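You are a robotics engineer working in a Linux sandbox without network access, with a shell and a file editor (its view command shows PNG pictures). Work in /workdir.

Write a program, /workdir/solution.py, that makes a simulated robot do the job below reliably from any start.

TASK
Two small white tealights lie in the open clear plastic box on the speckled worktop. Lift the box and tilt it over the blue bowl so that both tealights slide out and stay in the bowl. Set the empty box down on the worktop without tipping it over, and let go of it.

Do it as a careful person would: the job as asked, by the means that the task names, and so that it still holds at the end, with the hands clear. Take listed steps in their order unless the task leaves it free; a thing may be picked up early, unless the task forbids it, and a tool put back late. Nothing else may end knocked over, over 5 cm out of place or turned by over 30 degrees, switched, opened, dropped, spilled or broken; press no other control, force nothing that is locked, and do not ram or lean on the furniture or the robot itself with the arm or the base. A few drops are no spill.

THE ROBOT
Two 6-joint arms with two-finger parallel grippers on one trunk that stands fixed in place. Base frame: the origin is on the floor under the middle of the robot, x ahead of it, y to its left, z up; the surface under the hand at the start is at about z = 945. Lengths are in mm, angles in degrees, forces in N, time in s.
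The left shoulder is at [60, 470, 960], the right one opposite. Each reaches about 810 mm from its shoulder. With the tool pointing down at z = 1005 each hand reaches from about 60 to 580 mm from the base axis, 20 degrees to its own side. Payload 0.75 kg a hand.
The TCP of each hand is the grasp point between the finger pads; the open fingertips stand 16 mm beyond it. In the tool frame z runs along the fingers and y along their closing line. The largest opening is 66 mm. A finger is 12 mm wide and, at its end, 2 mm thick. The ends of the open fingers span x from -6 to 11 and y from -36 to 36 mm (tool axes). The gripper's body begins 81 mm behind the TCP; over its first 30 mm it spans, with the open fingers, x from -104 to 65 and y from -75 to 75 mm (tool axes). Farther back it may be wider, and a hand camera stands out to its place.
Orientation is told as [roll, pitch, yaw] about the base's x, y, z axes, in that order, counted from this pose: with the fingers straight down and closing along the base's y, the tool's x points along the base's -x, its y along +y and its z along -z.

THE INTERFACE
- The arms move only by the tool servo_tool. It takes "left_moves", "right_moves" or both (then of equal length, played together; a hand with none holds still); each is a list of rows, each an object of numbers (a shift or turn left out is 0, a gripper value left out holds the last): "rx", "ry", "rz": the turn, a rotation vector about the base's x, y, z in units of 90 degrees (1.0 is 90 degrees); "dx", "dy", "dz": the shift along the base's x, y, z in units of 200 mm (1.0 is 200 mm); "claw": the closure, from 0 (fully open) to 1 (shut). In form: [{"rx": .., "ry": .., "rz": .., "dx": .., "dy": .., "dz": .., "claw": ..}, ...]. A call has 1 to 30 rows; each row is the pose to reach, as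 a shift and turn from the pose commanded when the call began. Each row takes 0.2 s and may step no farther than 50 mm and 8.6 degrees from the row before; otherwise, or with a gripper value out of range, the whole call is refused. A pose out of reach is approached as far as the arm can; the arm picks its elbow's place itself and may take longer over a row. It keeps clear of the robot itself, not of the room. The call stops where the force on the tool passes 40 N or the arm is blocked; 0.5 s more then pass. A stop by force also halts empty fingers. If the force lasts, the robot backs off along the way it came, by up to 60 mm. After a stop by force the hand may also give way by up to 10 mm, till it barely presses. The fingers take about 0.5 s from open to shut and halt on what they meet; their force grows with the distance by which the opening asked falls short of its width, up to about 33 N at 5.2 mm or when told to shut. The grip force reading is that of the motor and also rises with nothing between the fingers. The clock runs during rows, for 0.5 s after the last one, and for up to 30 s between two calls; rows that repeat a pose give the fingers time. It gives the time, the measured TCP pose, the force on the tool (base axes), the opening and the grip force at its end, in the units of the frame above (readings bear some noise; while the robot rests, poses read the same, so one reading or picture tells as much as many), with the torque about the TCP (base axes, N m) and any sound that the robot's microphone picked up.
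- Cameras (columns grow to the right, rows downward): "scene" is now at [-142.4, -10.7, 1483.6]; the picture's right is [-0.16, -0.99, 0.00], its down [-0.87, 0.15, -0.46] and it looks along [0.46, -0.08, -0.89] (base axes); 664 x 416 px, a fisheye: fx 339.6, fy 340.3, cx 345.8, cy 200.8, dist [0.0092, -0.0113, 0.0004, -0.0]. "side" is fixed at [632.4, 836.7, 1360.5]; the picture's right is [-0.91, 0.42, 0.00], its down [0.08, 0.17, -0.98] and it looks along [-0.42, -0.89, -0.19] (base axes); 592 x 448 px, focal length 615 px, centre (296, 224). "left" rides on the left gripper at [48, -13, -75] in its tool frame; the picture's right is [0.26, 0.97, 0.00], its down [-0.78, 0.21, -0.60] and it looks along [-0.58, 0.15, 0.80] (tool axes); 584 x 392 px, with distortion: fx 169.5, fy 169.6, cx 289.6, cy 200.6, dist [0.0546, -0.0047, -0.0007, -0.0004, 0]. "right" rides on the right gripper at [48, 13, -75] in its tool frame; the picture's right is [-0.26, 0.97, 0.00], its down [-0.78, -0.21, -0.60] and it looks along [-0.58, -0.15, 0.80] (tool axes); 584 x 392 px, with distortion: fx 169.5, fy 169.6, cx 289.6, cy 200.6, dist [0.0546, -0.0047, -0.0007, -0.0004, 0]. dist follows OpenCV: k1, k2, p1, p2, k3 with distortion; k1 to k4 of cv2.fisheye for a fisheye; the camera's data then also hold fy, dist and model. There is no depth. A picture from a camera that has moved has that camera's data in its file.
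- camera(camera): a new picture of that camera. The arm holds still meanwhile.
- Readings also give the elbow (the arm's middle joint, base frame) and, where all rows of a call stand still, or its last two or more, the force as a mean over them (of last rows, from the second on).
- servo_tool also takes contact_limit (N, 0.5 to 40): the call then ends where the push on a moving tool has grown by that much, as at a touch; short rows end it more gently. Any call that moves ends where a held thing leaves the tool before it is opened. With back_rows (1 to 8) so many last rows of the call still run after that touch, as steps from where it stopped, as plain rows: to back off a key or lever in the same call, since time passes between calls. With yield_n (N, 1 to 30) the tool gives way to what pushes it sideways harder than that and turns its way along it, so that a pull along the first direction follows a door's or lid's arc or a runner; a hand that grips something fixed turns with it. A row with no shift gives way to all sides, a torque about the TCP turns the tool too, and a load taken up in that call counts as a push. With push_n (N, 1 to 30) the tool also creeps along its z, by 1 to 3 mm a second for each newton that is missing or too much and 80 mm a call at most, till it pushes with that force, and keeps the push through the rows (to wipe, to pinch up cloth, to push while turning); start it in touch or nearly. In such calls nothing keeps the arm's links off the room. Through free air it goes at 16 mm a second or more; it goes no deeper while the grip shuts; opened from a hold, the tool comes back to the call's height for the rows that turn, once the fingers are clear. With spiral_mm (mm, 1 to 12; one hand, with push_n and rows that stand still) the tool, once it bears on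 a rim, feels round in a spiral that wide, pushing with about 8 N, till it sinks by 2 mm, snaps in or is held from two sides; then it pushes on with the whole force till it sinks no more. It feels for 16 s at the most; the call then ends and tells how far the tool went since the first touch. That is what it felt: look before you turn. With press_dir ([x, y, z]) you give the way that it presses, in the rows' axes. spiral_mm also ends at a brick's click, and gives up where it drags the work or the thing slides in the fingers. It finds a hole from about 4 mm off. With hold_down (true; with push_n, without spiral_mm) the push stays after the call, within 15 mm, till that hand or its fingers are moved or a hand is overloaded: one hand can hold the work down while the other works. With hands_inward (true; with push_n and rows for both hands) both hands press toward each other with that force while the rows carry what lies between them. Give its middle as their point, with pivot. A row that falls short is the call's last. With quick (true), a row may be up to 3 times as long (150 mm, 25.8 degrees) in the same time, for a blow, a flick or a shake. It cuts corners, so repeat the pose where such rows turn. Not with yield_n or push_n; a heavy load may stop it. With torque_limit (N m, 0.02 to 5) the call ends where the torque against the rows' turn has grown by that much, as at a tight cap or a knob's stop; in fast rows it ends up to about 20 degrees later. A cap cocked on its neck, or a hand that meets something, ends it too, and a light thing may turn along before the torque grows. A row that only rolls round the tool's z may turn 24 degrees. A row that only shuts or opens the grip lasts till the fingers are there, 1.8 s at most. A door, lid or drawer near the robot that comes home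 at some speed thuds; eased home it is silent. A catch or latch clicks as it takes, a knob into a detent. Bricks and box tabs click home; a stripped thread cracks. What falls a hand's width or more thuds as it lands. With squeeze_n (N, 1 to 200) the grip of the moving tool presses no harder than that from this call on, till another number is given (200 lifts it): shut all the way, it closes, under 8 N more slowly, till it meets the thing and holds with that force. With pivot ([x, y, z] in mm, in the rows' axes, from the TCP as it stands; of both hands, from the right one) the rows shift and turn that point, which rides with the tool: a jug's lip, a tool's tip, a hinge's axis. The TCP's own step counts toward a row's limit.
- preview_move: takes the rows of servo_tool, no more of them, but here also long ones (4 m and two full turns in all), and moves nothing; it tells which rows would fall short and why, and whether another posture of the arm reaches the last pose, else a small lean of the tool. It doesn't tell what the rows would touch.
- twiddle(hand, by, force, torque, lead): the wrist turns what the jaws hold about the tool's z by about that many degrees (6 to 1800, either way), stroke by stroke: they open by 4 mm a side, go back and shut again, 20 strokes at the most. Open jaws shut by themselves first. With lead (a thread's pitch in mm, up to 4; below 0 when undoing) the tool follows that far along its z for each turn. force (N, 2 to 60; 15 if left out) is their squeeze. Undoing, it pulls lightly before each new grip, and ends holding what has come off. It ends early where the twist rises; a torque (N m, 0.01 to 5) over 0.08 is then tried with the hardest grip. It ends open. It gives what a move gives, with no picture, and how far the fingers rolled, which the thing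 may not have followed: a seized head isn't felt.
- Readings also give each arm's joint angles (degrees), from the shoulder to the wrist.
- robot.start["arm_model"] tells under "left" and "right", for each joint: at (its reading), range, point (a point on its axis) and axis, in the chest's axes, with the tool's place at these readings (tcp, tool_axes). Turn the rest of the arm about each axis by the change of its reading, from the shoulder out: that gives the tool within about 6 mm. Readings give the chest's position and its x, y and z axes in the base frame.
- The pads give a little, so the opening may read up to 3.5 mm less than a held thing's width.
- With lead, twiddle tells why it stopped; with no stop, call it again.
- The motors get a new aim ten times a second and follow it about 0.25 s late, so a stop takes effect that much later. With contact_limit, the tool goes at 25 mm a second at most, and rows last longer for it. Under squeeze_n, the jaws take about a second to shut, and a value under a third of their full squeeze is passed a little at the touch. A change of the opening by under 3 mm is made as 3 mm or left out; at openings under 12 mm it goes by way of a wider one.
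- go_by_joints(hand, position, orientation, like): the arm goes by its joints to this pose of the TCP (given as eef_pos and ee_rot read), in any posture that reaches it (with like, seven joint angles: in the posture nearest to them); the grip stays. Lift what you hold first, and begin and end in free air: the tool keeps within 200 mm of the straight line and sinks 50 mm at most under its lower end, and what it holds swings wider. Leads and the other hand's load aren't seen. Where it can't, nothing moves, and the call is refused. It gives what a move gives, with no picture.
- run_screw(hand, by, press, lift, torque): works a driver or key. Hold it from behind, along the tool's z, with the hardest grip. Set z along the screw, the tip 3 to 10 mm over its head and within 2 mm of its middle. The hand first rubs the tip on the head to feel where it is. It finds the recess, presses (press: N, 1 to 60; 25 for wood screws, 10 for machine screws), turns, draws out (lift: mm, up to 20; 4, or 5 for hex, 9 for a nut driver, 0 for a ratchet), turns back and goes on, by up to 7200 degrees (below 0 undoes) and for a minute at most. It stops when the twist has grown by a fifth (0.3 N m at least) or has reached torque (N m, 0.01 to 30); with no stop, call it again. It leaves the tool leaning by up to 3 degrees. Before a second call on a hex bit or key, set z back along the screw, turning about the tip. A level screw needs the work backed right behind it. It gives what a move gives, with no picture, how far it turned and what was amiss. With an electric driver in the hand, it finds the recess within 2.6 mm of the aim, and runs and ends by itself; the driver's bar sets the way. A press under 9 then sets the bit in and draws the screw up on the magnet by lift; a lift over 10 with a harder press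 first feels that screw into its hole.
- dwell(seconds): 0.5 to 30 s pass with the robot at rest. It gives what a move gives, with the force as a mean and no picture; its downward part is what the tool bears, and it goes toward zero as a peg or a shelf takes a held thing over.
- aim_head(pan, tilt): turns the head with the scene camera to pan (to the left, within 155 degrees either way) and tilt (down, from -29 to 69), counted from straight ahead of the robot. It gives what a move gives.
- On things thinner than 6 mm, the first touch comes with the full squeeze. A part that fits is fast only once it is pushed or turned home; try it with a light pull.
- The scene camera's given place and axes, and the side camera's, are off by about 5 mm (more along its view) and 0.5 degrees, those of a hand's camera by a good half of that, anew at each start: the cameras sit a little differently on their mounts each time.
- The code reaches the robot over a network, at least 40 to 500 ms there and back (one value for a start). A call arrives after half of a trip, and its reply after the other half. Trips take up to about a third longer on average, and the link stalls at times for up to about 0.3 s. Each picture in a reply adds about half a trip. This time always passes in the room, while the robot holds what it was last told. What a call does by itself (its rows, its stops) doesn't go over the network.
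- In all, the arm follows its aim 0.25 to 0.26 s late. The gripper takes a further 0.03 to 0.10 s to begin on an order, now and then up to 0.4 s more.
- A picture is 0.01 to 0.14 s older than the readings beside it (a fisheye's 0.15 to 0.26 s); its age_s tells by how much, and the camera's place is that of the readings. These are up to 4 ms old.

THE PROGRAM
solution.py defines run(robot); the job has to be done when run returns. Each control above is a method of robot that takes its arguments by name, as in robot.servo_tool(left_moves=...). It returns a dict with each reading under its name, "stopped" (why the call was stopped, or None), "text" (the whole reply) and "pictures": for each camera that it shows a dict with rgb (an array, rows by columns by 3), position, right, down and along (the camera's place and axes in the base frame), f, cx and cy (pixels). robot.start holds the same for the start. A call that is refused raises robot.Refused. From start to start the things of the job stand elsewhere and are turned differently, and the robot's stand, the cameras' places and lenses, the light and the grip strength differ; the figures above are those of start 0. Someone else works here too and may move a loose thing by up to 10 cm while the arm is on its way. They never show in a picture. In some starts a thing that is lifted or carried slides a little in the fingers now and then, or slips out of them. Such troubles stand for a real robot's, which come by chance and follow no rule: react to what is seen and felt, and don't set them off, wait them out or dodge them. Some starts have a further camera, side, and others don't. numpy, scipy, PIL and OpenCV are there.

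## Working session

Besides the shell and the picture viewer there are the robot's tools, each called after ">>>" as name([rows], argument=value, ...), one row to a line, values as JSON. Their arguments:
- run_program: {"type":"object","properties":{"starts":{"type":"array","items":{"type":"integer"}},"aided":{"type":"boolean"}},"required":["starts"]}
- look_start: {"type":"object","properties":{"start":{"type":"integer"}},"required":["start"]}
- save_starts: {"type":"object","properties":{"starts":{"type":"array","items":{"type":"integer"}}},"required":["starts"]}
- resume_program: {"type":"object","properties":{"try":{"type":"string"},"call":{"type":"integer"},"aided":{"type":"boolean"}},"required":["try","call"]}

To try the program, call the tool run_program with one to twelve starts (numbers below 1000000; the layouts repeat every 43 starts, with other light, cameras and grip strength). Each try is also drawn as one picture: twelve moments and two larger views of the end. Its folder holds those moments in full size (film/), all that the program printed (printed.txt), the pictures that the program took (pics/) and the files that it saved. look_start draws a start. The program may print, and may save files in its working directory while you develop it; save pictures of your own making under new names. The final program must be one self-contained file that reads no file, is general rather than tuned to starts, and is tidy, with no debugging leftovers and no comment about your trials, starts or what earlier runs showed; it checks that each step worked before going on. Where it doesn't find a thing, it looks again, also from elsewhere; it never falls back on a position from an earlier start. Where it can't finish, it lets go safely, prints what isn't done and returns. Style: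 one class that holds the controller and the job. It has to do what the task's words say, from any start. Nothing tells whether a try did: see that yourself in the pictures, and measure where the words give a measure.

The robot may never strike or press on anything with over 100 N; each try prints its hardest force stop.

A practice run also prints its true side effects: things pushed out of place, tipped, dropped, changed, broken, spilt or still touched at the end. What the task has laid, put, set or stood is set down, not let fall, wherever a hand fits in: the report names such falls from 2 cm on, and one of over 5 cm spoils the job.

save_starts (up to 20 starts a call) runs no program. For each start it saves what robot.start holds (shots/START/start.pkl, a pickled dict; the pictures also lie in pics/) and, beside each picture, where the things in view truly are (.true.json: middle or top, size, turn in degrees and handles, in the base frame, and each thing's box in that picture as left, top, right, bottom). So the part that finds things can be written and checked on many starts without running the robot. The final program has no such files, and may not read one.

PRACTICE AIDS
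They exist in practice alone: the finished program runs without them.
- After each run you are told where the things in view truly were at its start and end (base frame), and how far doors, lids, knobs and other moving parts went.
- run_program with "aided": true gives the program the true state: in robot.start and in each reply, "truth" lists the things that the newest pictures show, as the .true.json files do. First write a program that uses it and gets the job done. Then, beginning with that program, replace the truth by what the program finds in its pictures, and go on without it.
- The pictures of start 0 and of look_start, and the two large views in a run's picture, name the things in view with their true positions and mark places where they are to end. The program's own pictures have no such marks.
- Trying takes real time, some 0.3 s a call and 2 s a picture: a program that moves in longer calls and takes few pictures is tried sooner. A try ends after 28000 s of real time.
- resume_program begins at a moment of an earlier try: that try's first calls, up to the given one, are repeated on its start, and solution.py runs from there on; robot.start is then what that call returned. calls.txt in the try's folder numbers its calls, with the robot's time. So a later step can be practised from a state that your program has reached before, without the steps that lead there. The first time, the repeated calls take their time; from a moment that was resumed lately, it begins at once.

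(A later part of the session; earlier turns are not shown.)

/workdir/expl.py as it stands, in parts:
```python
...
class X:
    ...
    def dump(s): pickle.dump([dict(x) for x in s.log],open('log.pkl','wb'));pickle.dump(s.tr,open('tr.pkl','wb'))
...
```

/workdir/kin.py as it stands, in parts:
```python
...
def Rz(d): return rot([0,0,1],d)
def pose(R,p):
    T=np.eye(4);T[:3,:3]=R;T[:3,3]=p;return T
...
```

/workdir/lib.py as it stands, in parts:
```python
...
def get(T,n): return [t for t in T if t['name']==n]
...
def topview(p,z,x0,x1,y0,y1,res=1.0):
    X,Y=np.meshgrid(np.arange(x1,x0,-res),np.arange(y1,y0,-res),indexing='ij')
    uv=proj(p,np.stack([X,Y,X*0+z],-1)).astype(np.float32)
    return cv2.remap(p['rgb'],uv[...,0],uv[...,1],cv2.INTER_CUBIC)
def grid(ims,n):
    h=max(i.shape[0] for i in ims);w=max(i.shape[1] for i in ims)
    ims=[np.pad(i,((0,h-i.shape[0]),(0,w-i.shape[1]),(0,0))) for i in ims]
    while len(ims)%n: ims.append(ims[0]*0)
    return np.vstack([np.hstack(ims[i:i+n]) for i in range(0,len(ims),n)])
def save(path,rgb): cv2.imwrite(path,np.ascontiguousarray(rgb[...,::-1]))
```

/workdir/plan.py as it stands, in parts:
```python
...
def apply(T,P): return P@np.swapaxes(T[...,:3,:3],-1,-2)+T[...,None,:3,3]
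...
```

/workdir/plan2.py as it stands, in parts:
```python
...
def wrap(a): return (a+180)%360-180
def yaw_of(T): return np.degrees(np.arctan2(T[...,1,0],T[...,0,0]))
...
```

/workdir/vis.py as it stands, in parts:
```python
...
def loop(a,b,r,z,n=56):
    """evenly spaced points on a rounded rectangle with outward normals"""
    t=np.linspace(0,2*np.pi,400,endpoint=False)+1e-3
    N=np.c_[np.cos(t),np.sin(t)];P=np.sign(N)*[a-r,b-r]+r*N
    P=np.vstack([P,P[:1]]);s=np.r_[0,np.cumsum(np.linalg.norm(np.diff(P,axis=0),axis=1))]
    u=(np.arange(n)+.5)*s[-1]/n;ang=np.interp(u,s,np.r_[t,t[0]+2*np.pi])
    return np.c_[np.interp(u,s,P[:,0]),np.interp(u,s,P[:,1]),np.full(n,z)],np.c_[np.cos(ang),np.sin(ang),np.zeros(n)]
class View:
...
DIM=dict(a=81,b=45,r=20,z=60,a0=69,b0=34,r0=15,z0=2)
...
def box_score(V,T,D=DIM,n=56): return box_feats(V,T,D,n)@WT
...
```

View /workdir/v/m1.png

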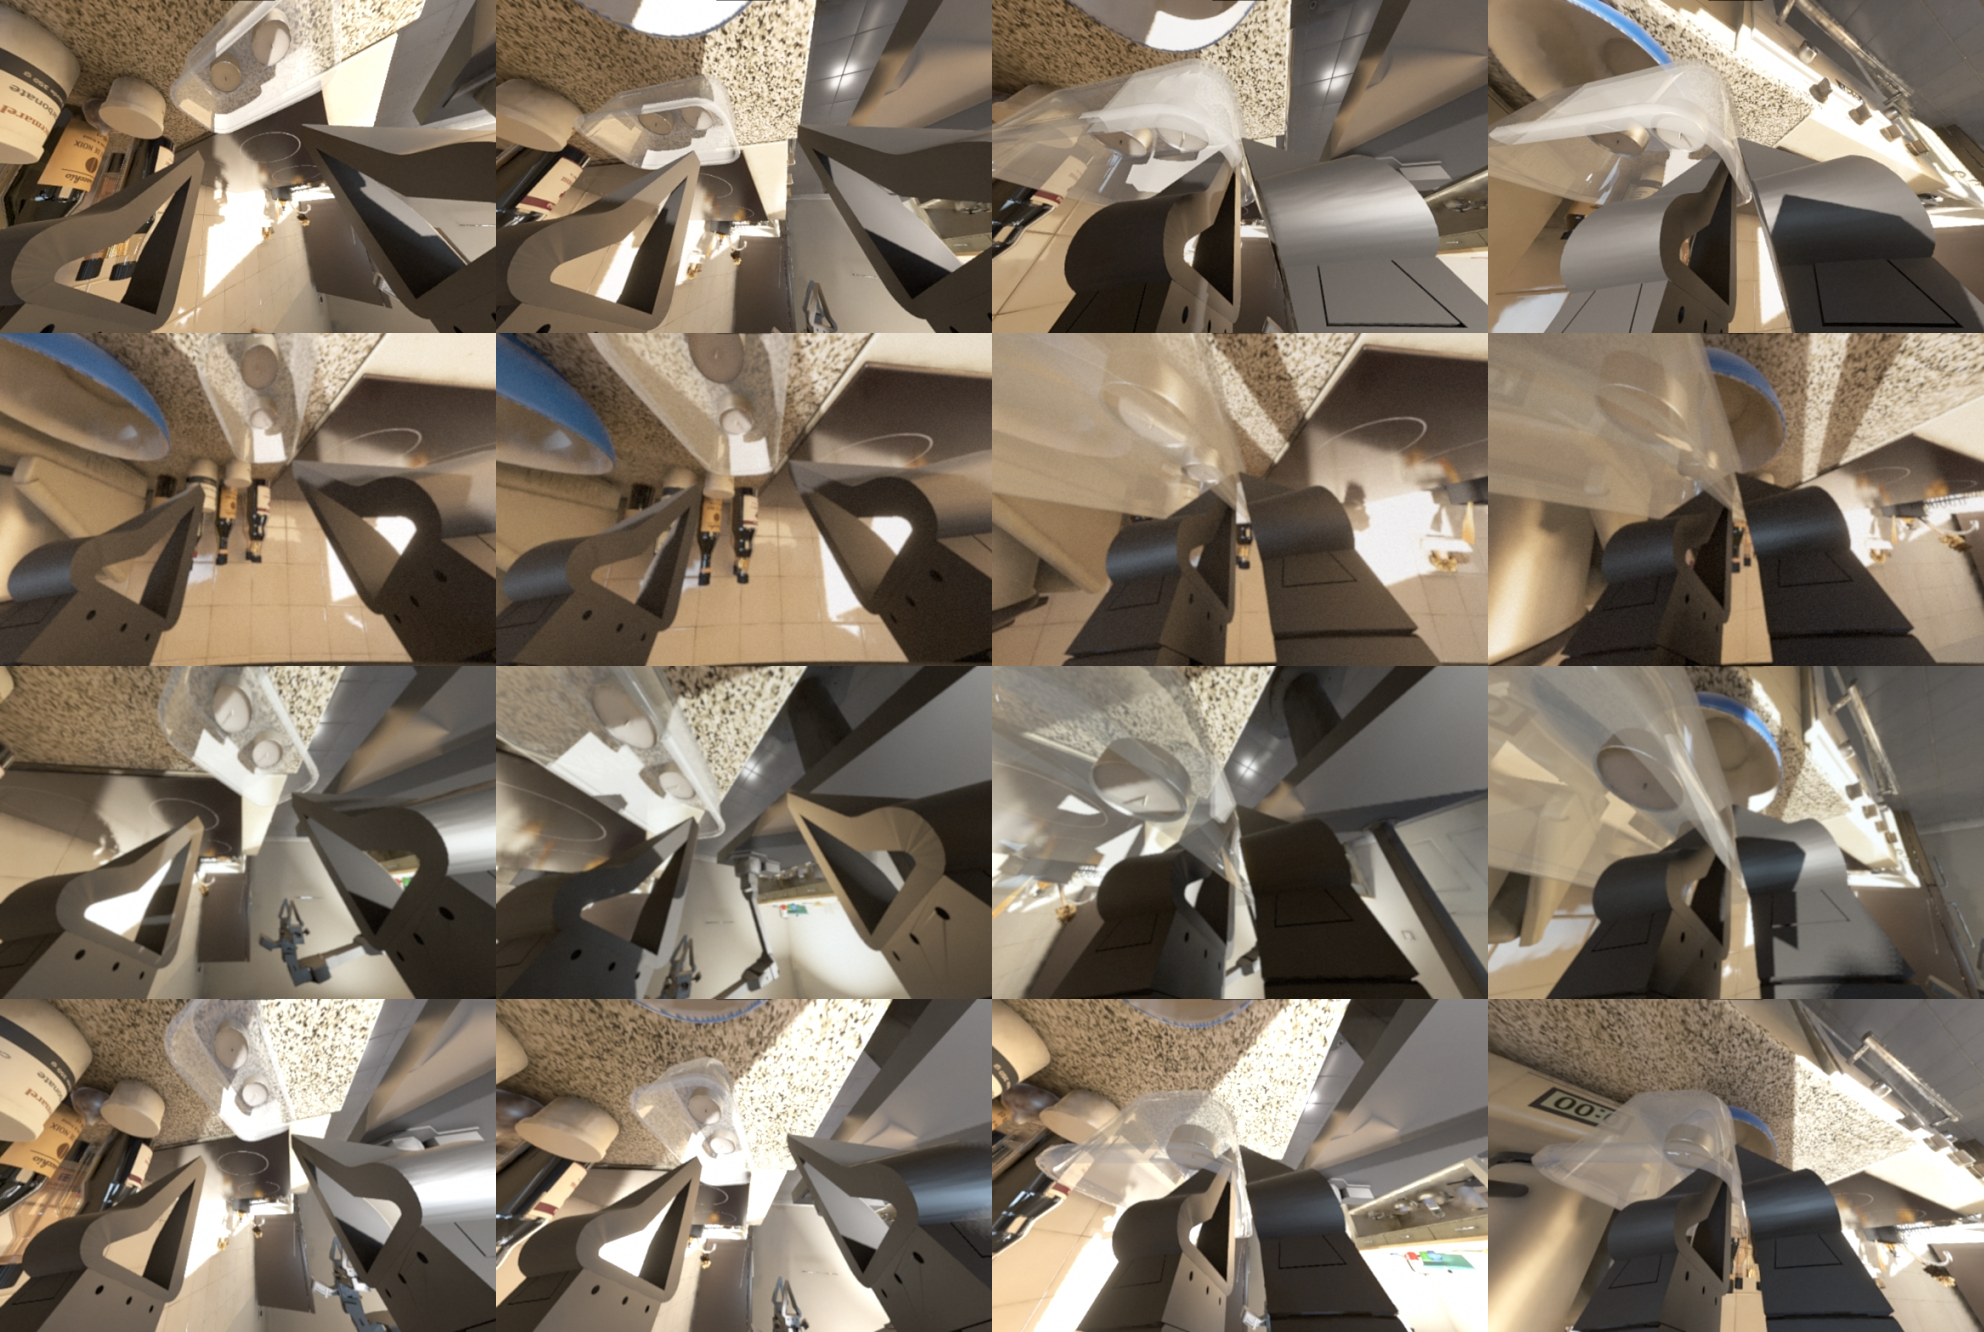

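```bash
cd /workdir && python3 - <<'E'
from lib import *
from plan2 import *
for d in (3,5,7,9,11,14,18,26):
    L=pickle.load(open(f'runs/007_start{d}/log.pkl','rb'));print(d)
    for r in L:
        if 'tag' in r and 'scene' in r['pictures'] and r['tag'] not in('radial','aligned','at','end'):
            T=r['truth']
            E=r['T']@np.linalg.inv(r['H']);b=get(T,'food box')[0]
            print(' ',r['tag'][:5].ljust(5),np.round(b['centre']-(E@[0,0,30.5,1])[:3]).astype(int),round(np.degrees(np.arccos(E[2,2]))),b['tilt'],round(wrap(b['yaw']-yaw_of(E))),np.round(np.array(r['q'])[[0,1,3,4,5,6]]).astype(int))
E
```

```text
3
  shut  [-1  1 -1] 0 1 0 [ 52  41  43   6  76 -39]
  up    [-1  2 -2] 1 3 1 [ 52  28  47   6  85 -39]
  over  [-1  3 -3] 1 3 1 [ 65  21  58 -16  86  23]
  th60. [-2  6 -1] 60 63 4 [43  7 74 32 54 35]
  th135 [-7  8 -2] 135 137 0 [ 28  -1 137 157  84 -57]
  back  [-1  2 -3] 1 2 1 [ 52  27  48   6  84 -38]
5
  shut  [-3 -1  4] 0 1 0 [ 40  34  62  38  66 -82]
  up    [-2 -1  3] 0 1 -1 [ 40  30  49  34  79 -71]
  over  [-4  0  8] 0 3 0 [ 37  -9 104  -6  45  -3]
  th60. [-1  4  8] 60 58 -3 [ 37  21  54 -20 112 -65]
  th135 [-8 15  3] 135 134 3 [ 58  30  82 -86 112 -74]
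  back  [-2 -1  3] 0 2 -1 [ 40  31  49  35  79 -71]
7
  shut  [ 1 -6  2] 0 1 1 [ 62  21  80 -26  59  72]
  up    [ 1 -4  1] 0 3 0 [ 62  20  62 -22  77  64]
  over  [ 1 -2  5] 0 2 0 [ 58  14  72 -31 101 116]
  th60. [ 1 -6  0] 60 59 -1 [ 32   1  83  25  78 118]
  th135 [-1 -5 -3] 135 136 1 [ 19  -8 142 135  72  37]
  back  [ 1 -4  1] 0 3 0 [ 62  20  62 -22  77  64]
9
  shut  [ 1 -6 -2] 0 0 0 [ 56  40  52 -33  63  45]
  up    [ 2 -7 -3] 0 1 0 [ 56  31  48 -30  74  38]
  over  [ 2 -6 -7] 0 2 2 [ 36  -4  98 -14  47   9]
  th60. [ 3 -8  0] 60 62 9 [ 31  27  45 -21 107 -92]
  th135 [ 3 -1 10] 135 137 -6 [ 54  34  73 -89 109 -79]
  back  [ 4 -5 -3] 0 1 3 [ 56  31  50 -30  73  38]
11
  shut  [2 2 0] 0 1 0 [ 56  20  82  13  50 -42]
  up    [ 1  3 -1] 0 2 2 [ 57  20  63  11  68 -37]
  over  [ 3  2 -2] 0 3 2 [ 39  -7  98  -2  59 -13]
  th60. [-1  0 -7] 60 59 6 [ 44  22  51 -32 110 -82]
  th135 [  4 -11  -8] 135 135 -6 [ 64  30  86 -96 112 -74]
  back  [ 0  7 10] 0 0 1 [ 57  19  63  11  68 -37]
14
  shut  [-6  1  3] 0 1 8 [ 69  25  83 -54  59  98]
  up    [-6  2  2] 1 3 10 [ 69  22  67 -47  70  83]
  over  [-4  4 -4] 0 7 10 [ 68  22  68 -49 106 114]
  th60. [-2  3  7] 59 58 19 [ 45  16  56   6  99 124]
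  th135 [  4 -17  -2] 135 131 -16 [ 25 -17 133 112  43  62]
  back  [-7  3  1] 1 6 10 [ 68  21  69 -46  70  82]
18
  shut  [ 1  1 10] 1 0 0 [ 39  43  45  30  89 -97]
  up    [ 3  3 12] 0 1 -1 [ 38  29  48  31  97 -92]
  over  [-2  4 23] 1 13 3 [ 37 -11 102  -1  58 -16]
  th60. [-1 21 25] 59 55 -4 [ 43  16  61 -30 110 -72]
  th135 [-20  42  -3] 135 130 6 [ 63  24  98 -95 111 -67]
  back  [0 8 2] 0 5 0 [ 38  29  49  31  97 -92]
26
  shut  [ 4 -4 10] 1 1 -6 [ 42  32  60  14  72 -65]
  up    [ 4 -4  9] 0 2 -7 [ 42  26  49  14  88 -61]
  over  [ 0 -7 10] 0 1 -8 [43 -6 94 -9 73  3]
  th60. [0 6 8] 59 58 -13 [ 45  19  56 -42 110 -84]
  th135 [-5  8 -4] 135 134 10 [  65   22  103 -107  109  -66]
  back  [ 5 -4  9] 0 2 -8 [ 42  27  48  14  88 -61]
```

```bash
cd /workdir && cat > t10.py <<'E'
from lib import *
import sys
ims=[]
for d,tag in((7,'radial'),(11,'aligned'),(14,'radial'),(5,'aligned')):
    L=pickle.load(open(f'runs/007_start{d}/log.pkl','rb'))
    for r in L:
        if r.get('tag')==tag and 'right' in r['pictures']:
            ims.append(cv2.resize(r['pictures']['right']['rgb'][:210,130:450],None,fx=3,fy=3,interpolation=cv2.INTER_CUBIC))
save('v/m1.png',grid(ims,2))
E
python3 t10.py
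```

```text
(no output)
```

View /workdir/v/m1.png

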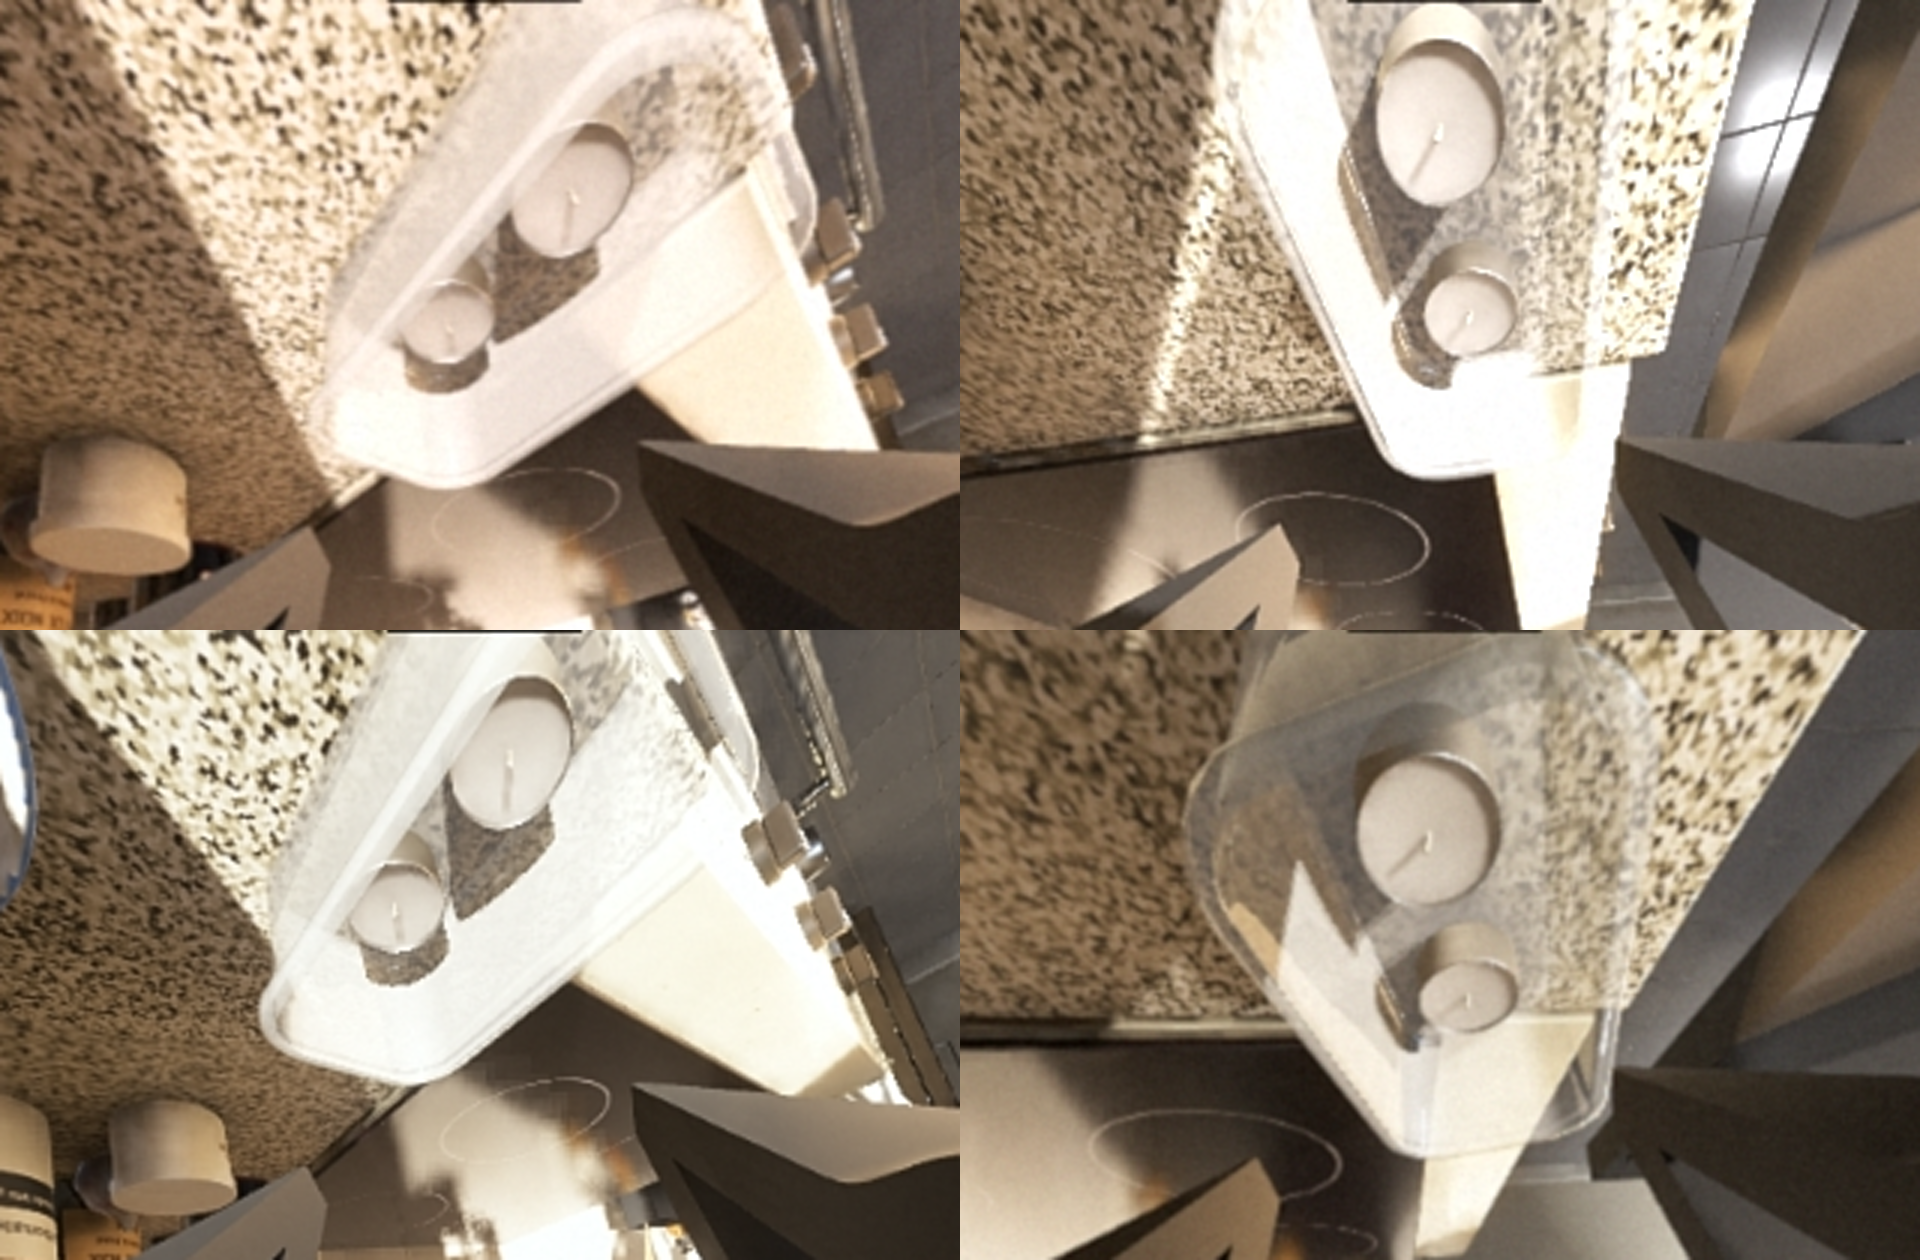

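```bash
cd /workdir && cat > t10.py <<'E'
from lib import *
import sys
ims=[]
for d,tag in((7,'radial'),(9,'aligned'),(18,'radial')):
    L=pickle.load(open(f'runs/007_start{d}/log.pkl','rb'))
    b=get(L[1]['truth'],'food box')[0]['centre']
    a=(945,b[0]-120,b[0]+160,b[1]-200,b[1]+120,.5)
    ims.append(topview(L[0]['pictures']['scene'],*a))
    ims.append(topview(L[1]['pictures']['scene'],*a))
    for r in L:
        if r.get('tag')==tag and 'right' in r['pictures']:
            ims.append(topview(r['pictures']['right'],*a))
save('v/m1.png',grid(ims,3))
E
python3 t10.py
```

```text
(no output)
```

View /workdir/v/m1.png

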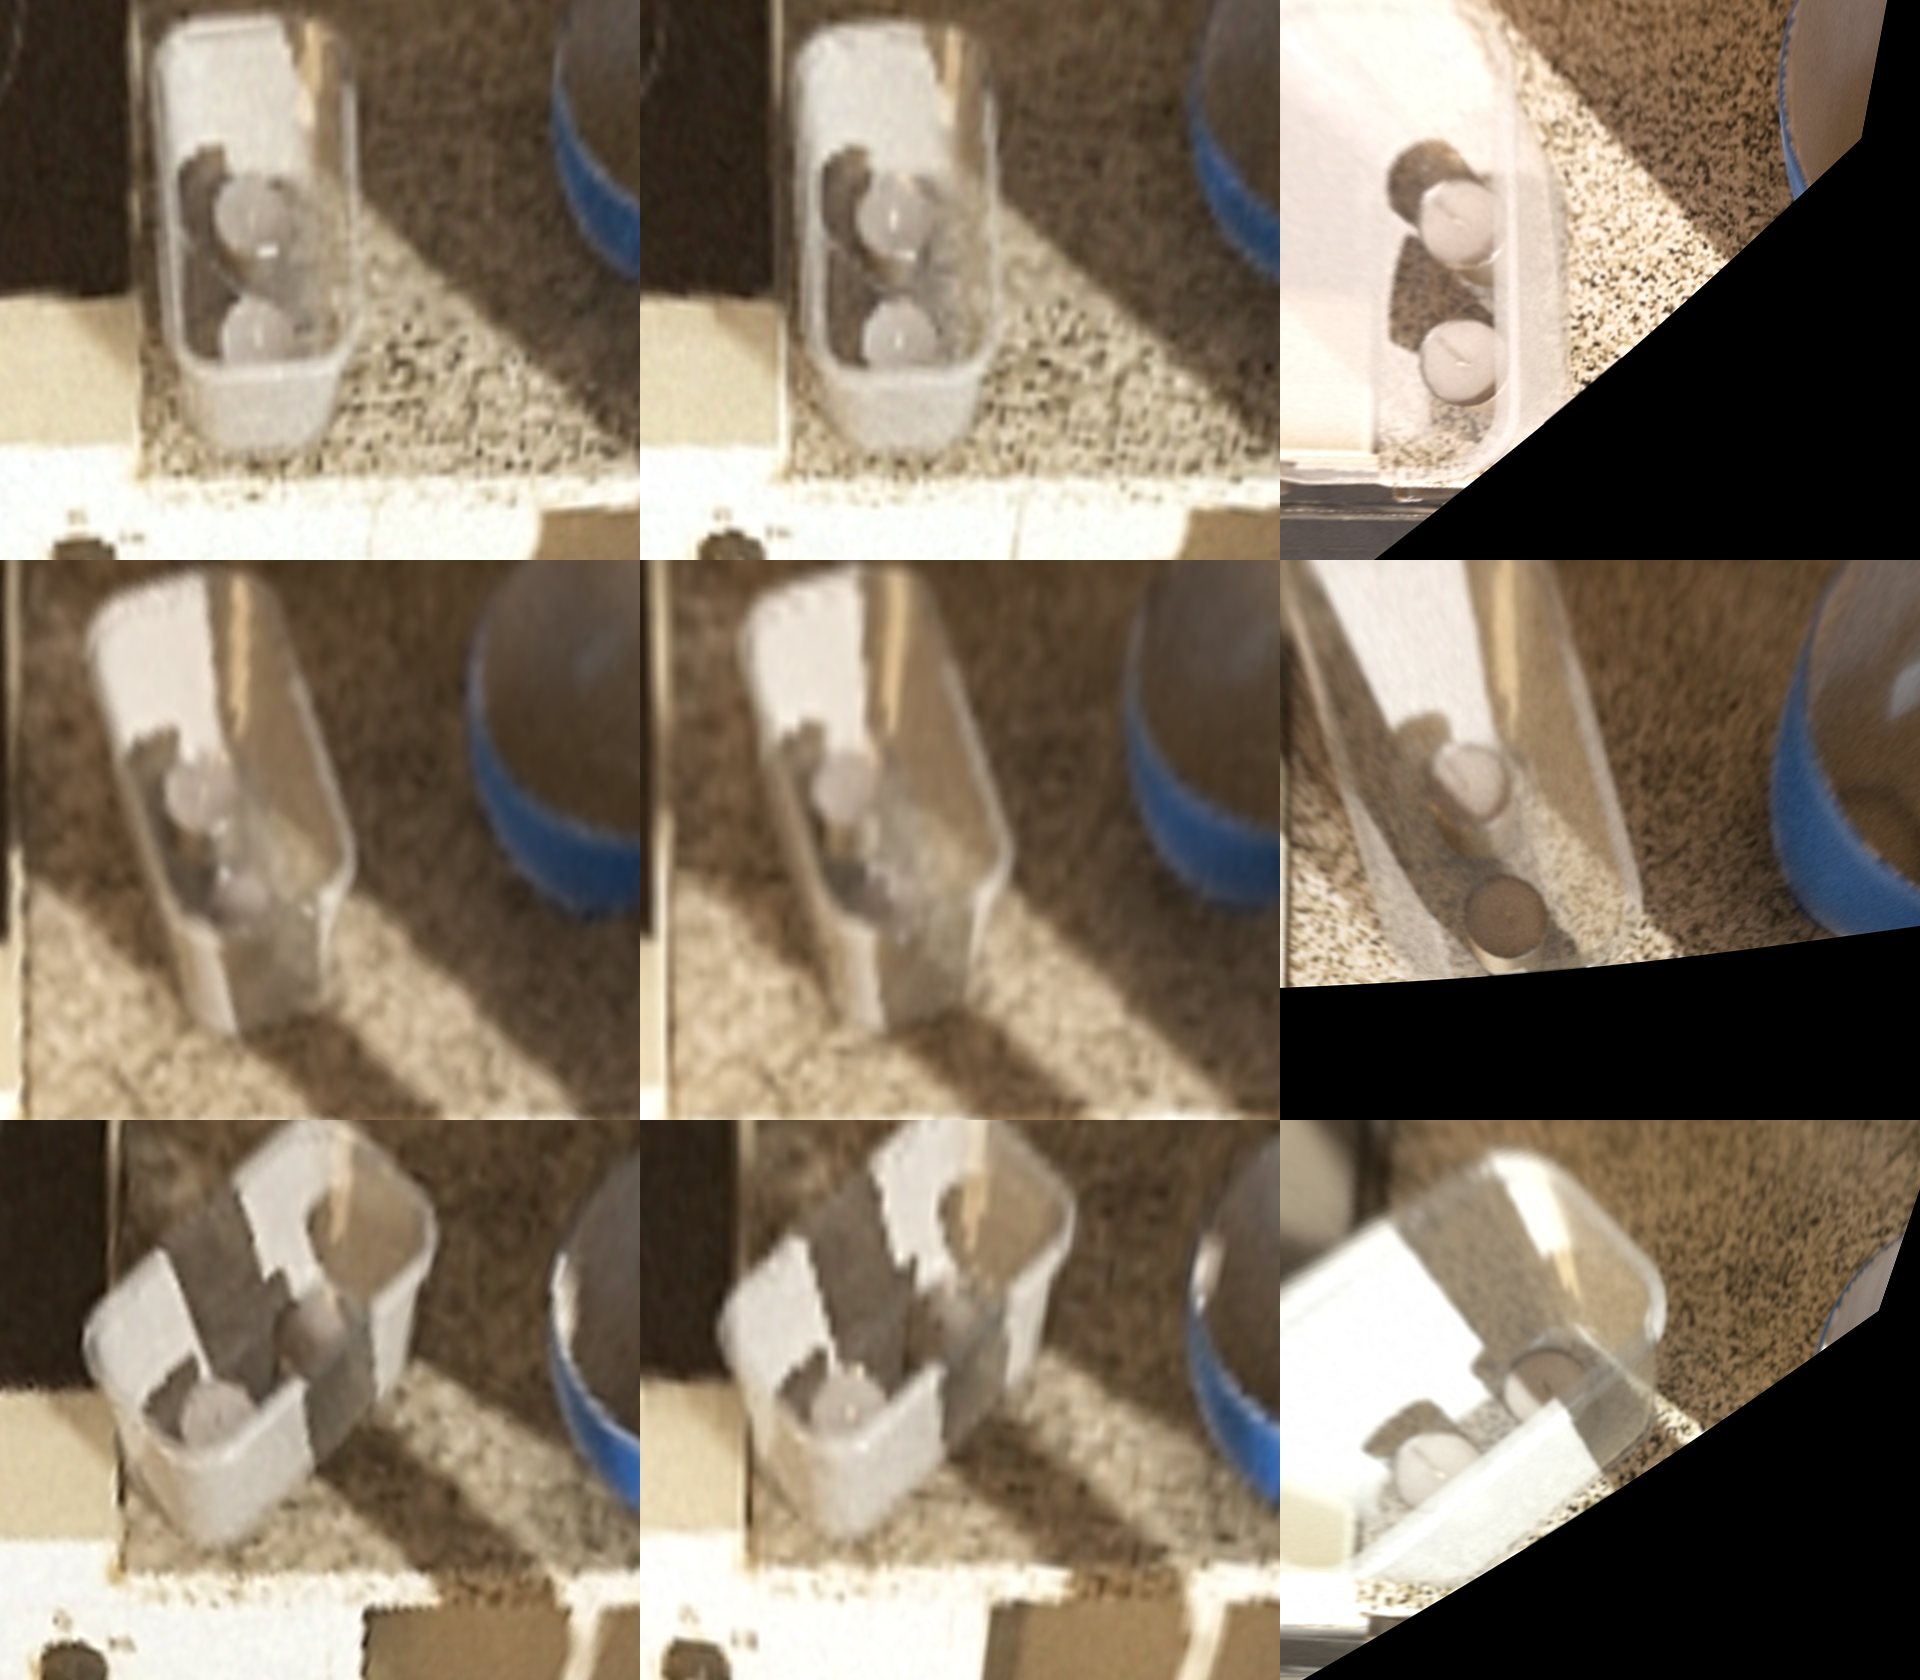

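```bash
cd /workdir && cat > vis2.py <<'E'
from vis import *
from kin import *
def wiggle(T,X,about):
    """poses T turned about a point by X[:, 3:] (deg) and shifted by X[:, :3]"""
    R=Rot.from_rotvec(np.radians(X[:,3:])).as_matrix();D=np.zeros((len(X),4,4));D[:,:3,:3]=R;D[:,3,3]=1
    D[:,:3,3]=about-R@about+X[:,:3];return D@T
def cem(f,mean,sd,n,rounds,rng,keep=.08):
    cov=np.diag(np.square(sd));best=(mean,-np.inf)
    for _ in range(rounds):
        X=rng.multivariate_normal(mean,cov,n);X[0]=best[0];v=f(X);o=np.argsort(-v)[:int(n*keep)]
        if v[o[0]]>best[1]: best=(X[o[0]],v[o[0]])
        d=X[o]-mean;mean=X[o].mean(0);cov=.3*cov+.7*np.cov(X[o].T)+.1*np.outer(d.mean(0),d.mean(0))
    return best
def draw(p,Ts,k=2,D=DIM):
    im=cv2.resize((255*(p['rgb']/255.)**.85).astype(np.uint8),None,fx=k,fy=k,interpolation=cv2.INTER_CUBIC)
    for T,col in zip(Ts,((255,0,0),(0,255,0),(0,80,255))):
        for L in(loop(D['a'],D['b'],D['r'],D['z'],70),loop(D['a0'],D['b0'],D['r0'],D['z0'],50)):
            for u in project(p,apply(T,L[0])):
                if np.abs(u).max()<2000: cv2.circle(im,tuple(np.round((u+.5)*k-.5).astype(int).tolist()),1,col,-1)
    return im
def fit_hand(p,B,tcp,seed=0):
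    rng=np.random.default_rng(seed);SD=np.array([8,8,8,3,3,3.]);x=np.zeros(6);sd=SD
    for sig,n,r in((3,1500,4),(1.6,500,4),(.9,300,6)):
        V=View(p,sig)
        x,v=cem(lambda X:box_score(V,wiggle(B,X,tcp))-.01*((X/SD)**2).sum(1),x,sd,n,r,rng);sd=sd*.4
    return x,v
E
cat > t11.py <<'E'
from lib import *
from vis2 import *
import sys,time
ims=[]
for d in (3,5,7,9,11,14,18,26):
    L=pickle.load(open(f'runs/007_start{d}/log.pkl','rb'))
    b=get(L[1]['truth'],'food box')[0];B=pose(Rz(b['yaw']),[*b['centre'][:2],945])
    for r in L:
        if r.get('tag') in('radial','aligned','pre') and 'right' in r['pictures']:
            p=r['pictures']['right'];t=time.time()
            for seed in(0,1):
                x,v=fit_hand(p,B,r['T'][:3,3],seed);F=wiggle(B,x[None],r['T'][:3,3])[0]
                print(d,r['tag'][:3],np.round(x).astype(int),f'{v:.2f}',np.round((F@r['H']-B@r['H'])[:3,3]).astype(int),end=' | ')
            print()
            if r['tag']!='radial':ims.append(draw(p,[B,F],1.5)[:300,200:680])
print(time.time()-t);save('v/m1.png',grid(ims,4))
E
python3 t11.py
```

```text
3 rad [  5  15 -21   1  -1  -2] 1.19 [  8  18 -20] | 3 rad [  5  14 -20   1  -1  -2] 1.19 [  8  17 -20] | 
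3 ali [ 12   2 -14   2   1   0] 1.29 [  9   5 -12] | 3 ali [ 12   2 -15   2   1   0] 1.29 [  9   5 -13] | 
3 pre [ 0 -8  3 -1  2  0] 1.31 [-3 -9  2] | 3 pre [-3 -6  0 -1  1 -1] 1.33 [-4 -8 -1] | 
5 rad [ 0 -9 -5 -1  0  1] 1.24 [ -1 -10  -5] | 5 rad [ 0 -8 -5 -1  0  1] 1.24 [ -1 -10  -5] | 
5 ali [-2 14  4 -4  0  4] 1.02 [-5  4  0] | 5 ali [-4 16  4 -4 -1  4] 1.01 [-6  6 -1] | 
5 pre [-3 28  6  1  3  3] 0.69 [-6 29  6] | 5 pre [-4 30  3 -1  1  3] 0.69 [-6 29  3] | 
7 rad [12 10 -3  2  0 -2] 1.07 [12 12 -3] | 7 rad [13 12 -3  1  0 -2] 1.07 [12 13 -3] | 
7 ali [1 6 0 1 0 0] 1.10 [ 0  7 -1] | 7 ali [14  2  0  2  3  0] 1.04 [ 8  7 -3] | 
7 pre [12  0 -4  5  2 -1] 0.59 [ 9  6 -4] | 7 pre [14  1 -5  5  3  0] 0.60 [10  7 -4] | 
9 rad [16  2 -1  4  3  1] 1.00 [10 11  5] | 9 rad [16  6 -1  4  2  1] 0.99 [10 13  4] | 
9 ali [-1 11 -4  0  0  0] 1.16 [ 0 12 -3] | 9 ali [ 8  6 -2  3  2  0] 1.14 [ 4 12  0] | 
9 pre [ 9  9 -4  2  2 -1] 1.06 [ 7 11 -4] | 9 pre [ 7  7 -3  3  2 -1] 1.07 [ 5 10 -3] | 
11 rad [ 8 10 -3  0  3  0] 1.14 [ 2  9 -2] | 11 rad [ 9 14 -4  0  3  0] 1.14 [ 3 14 -3] | 
11 ali [ 4  8 -2 -1  3 -1] 0.96 [-1  7 -1] | 11 ali [ 3  6 -3  0  2  0] 0.97 [-2  5 -2] | 
11 pre [ 0  7  3 -1  4  0] 0.92 [-5  5  3] | 11 pre [ 0  6  3 -1  5  0] 0.92 [-5  5  4] | 
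14 rad [ 1 10 -9 -6 -2  1] 1.08 [ 6 -2 -9] | 14 rad [ 0 10 -9 -6 -3  1] 1.08 [  5  -2 -10] | 
14 ali [10 -6  1  0 -1 -1] 1.26 [12 -8  3] | 14 ali [10 -7  1  0 -1 -1] 1.26 [12 -8  3] | 
14 pre [24 -9 -2  1  1  0] 0.68 [23 -8 -2] | 14 pre [27 -8 -2  1  1  0] 0.69 [25 -7 -2] | 
18 rad [ 5  1  1  0  5 -2] 1.20 [-3  2  1] | 18 rad [ 5  0  1  1  5 -2] 1.20 [-3  2  1] | 
18 ali [ 0 -9  9  4  2  3] 1.01 [-5 -2 12] | 18 ali [ 0 -8 10  4  2  3] 1.00 [-5 -2 12] | 
18 pre [-15  12  11   5   2   2] 0.75 [-19  19  12] | 18 pre [-22  15   7   5  -1  -1] 0.77 [-21  19  10] | 
26 rad [ 7  4  1  1  0 -2] 1.42 [7 6 1] | 26 rad [ 6  5  1  1  0 -2] 1.42 [7 7 1] | 
26 ali [-3  5 -4  3 -3  0] 1.22 [ 5 12 -6] | 26 ali [-2  5 -4  3 -3  0] 1.22 [ 4 12 -5] | 
26 pre [-2  7 -2  1 -2 -1] 1.20 [ 0  7 -1] | 26 pre [-2  7 -2  1 -2 -1] 1.20 [ 0  7 -1] | 
0.6612648963928223
```

View /workdir/v/m1.png

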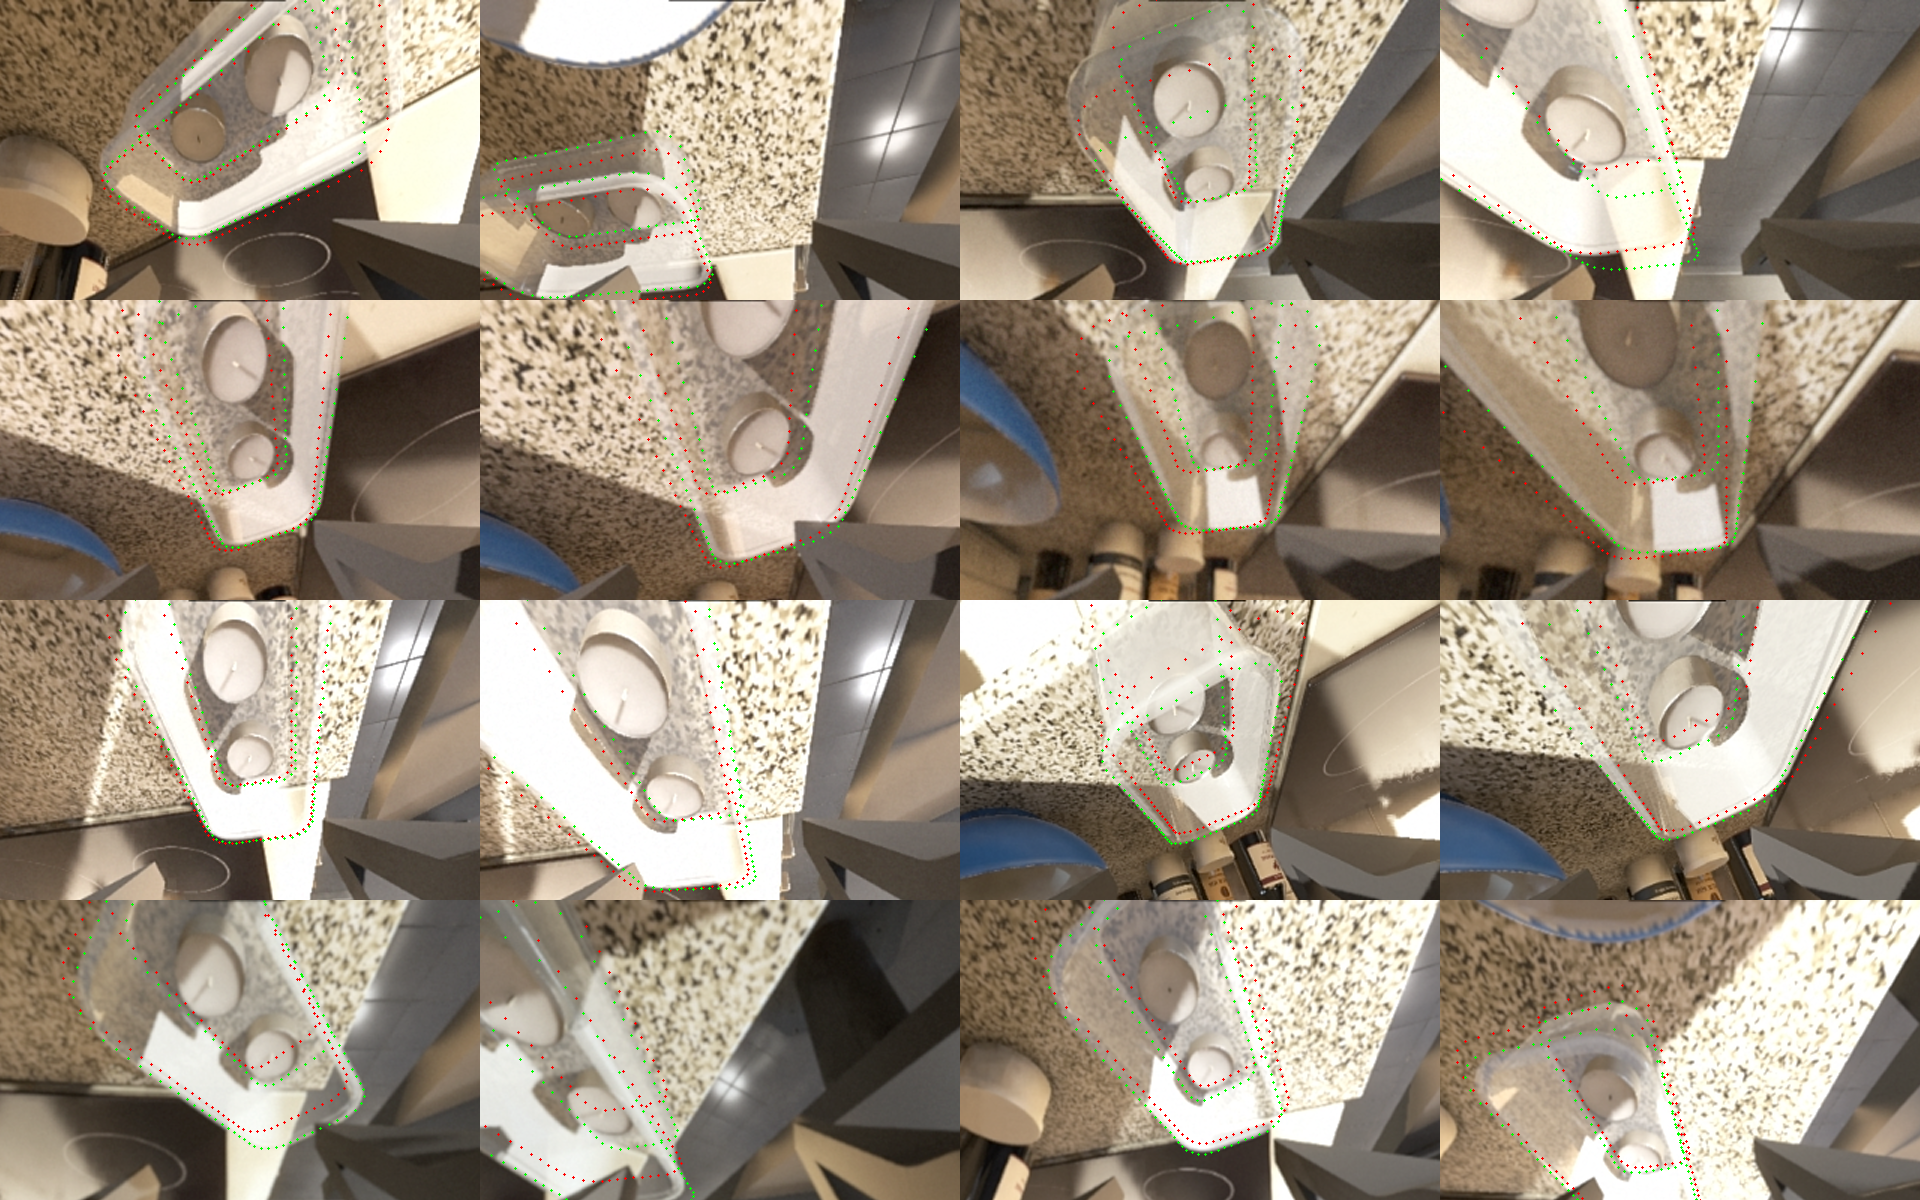

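```bash
cd /workdir
cat > t12.py <<'E'
from lib import *
from vis2 import *
import sys,time
def circle(c,r,n=32):
    a=np.arange(n)*2*np.pi/n;N=np.c_[np.cos(a),np.sin(a),0*a];return np.array(c)+r*N,N
data=[]
for d in (3,5,7,9,11,14,18,26):
    L=pickle.load(open(f'runs/007_start{d}/log.pkl','rb'))
    T=L[1]['truth'];b=get(T,'food box')[0];B=pose(Rz(b['yaw']),[*b['centre'][:2],945])
    print(d,{tuple(get(r['truth'],'cereal bowl')[0]['centre']) for r in L if get(r['truth'],'cereal bowl')},[np.round(np.linalg.inv(B)@[*t['centre'],1])[:3].tolist() for t in get(T,'tealight')])
    for r in L:
        if r.get('tag') in('radial','aligned','pre') and 'right' in r['pictures']:
            data.append((d,r['tag'],r['pictures']['right'],B,r['T'],r['H']))
pickle.dump(data,open('hand.pkl','wb'))
ims=[]
for d,tag,p,B,T,H in data:
    if (d,tag) in((3,'pre'),(26,'pre')): ims.append(cv2.resize(p['rgb'][60:210,110:310],None,fx=5,fy=5,interpolation=cv2.INTER_CUBIC))
for d in(3,26):
    L=pickle.load(open(f'runs/007_start{d}/log.pkl','rb'))
    for r in L:
        if r.get('tag')=='up' and 'right' in r['pictures']: ims.append(cv2.resize(r['pictures']['right']['rgb'][40:265,20:320],(1000,750),interpolation=cv2.INTER_CUBIC))
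save('v/m1.png',grid(ims,2))
E
python3 t12.py
```

```text
3 {(402.0, -126.0, 979.0)} [[-30.0, -0.0, 12.0], [30.0, 0.0, 12.0]]
5 {(476.0, -225.0, 979.0)} [[-30.0, 0.0, 13.0], [30.0, -0.0, 14.0]]
7 {(416.0, -206.0, 979.0)} [[-30.0, 0.0, 12.0], [30.0, -0.0, 12.0]]
9 {(521.0, -230.0, 979.0)} [[-30.0, -0.0, 12.0], [30.0, 0.0, 12.0]]
11 {(464.0, -184.0, 979.0)} [[-30.0, 0.0, 12.0], [30.0, 0.0, 12.0]]
14 {(415.0, -166.0, 979.0)} [[-30.0, -0.0, 12.0], [30.0, 0.0, 12.0]]
18 {(447.0, -219.0, 979.0)} [[-30.0, 0.0, 12.0], [30.0, -0.0, 12.0]]
26 {(460.0, -200.0, 979.0)} [[-30.0, -0.0, 12.0], [30.0, 0.0, 12.0]]
```

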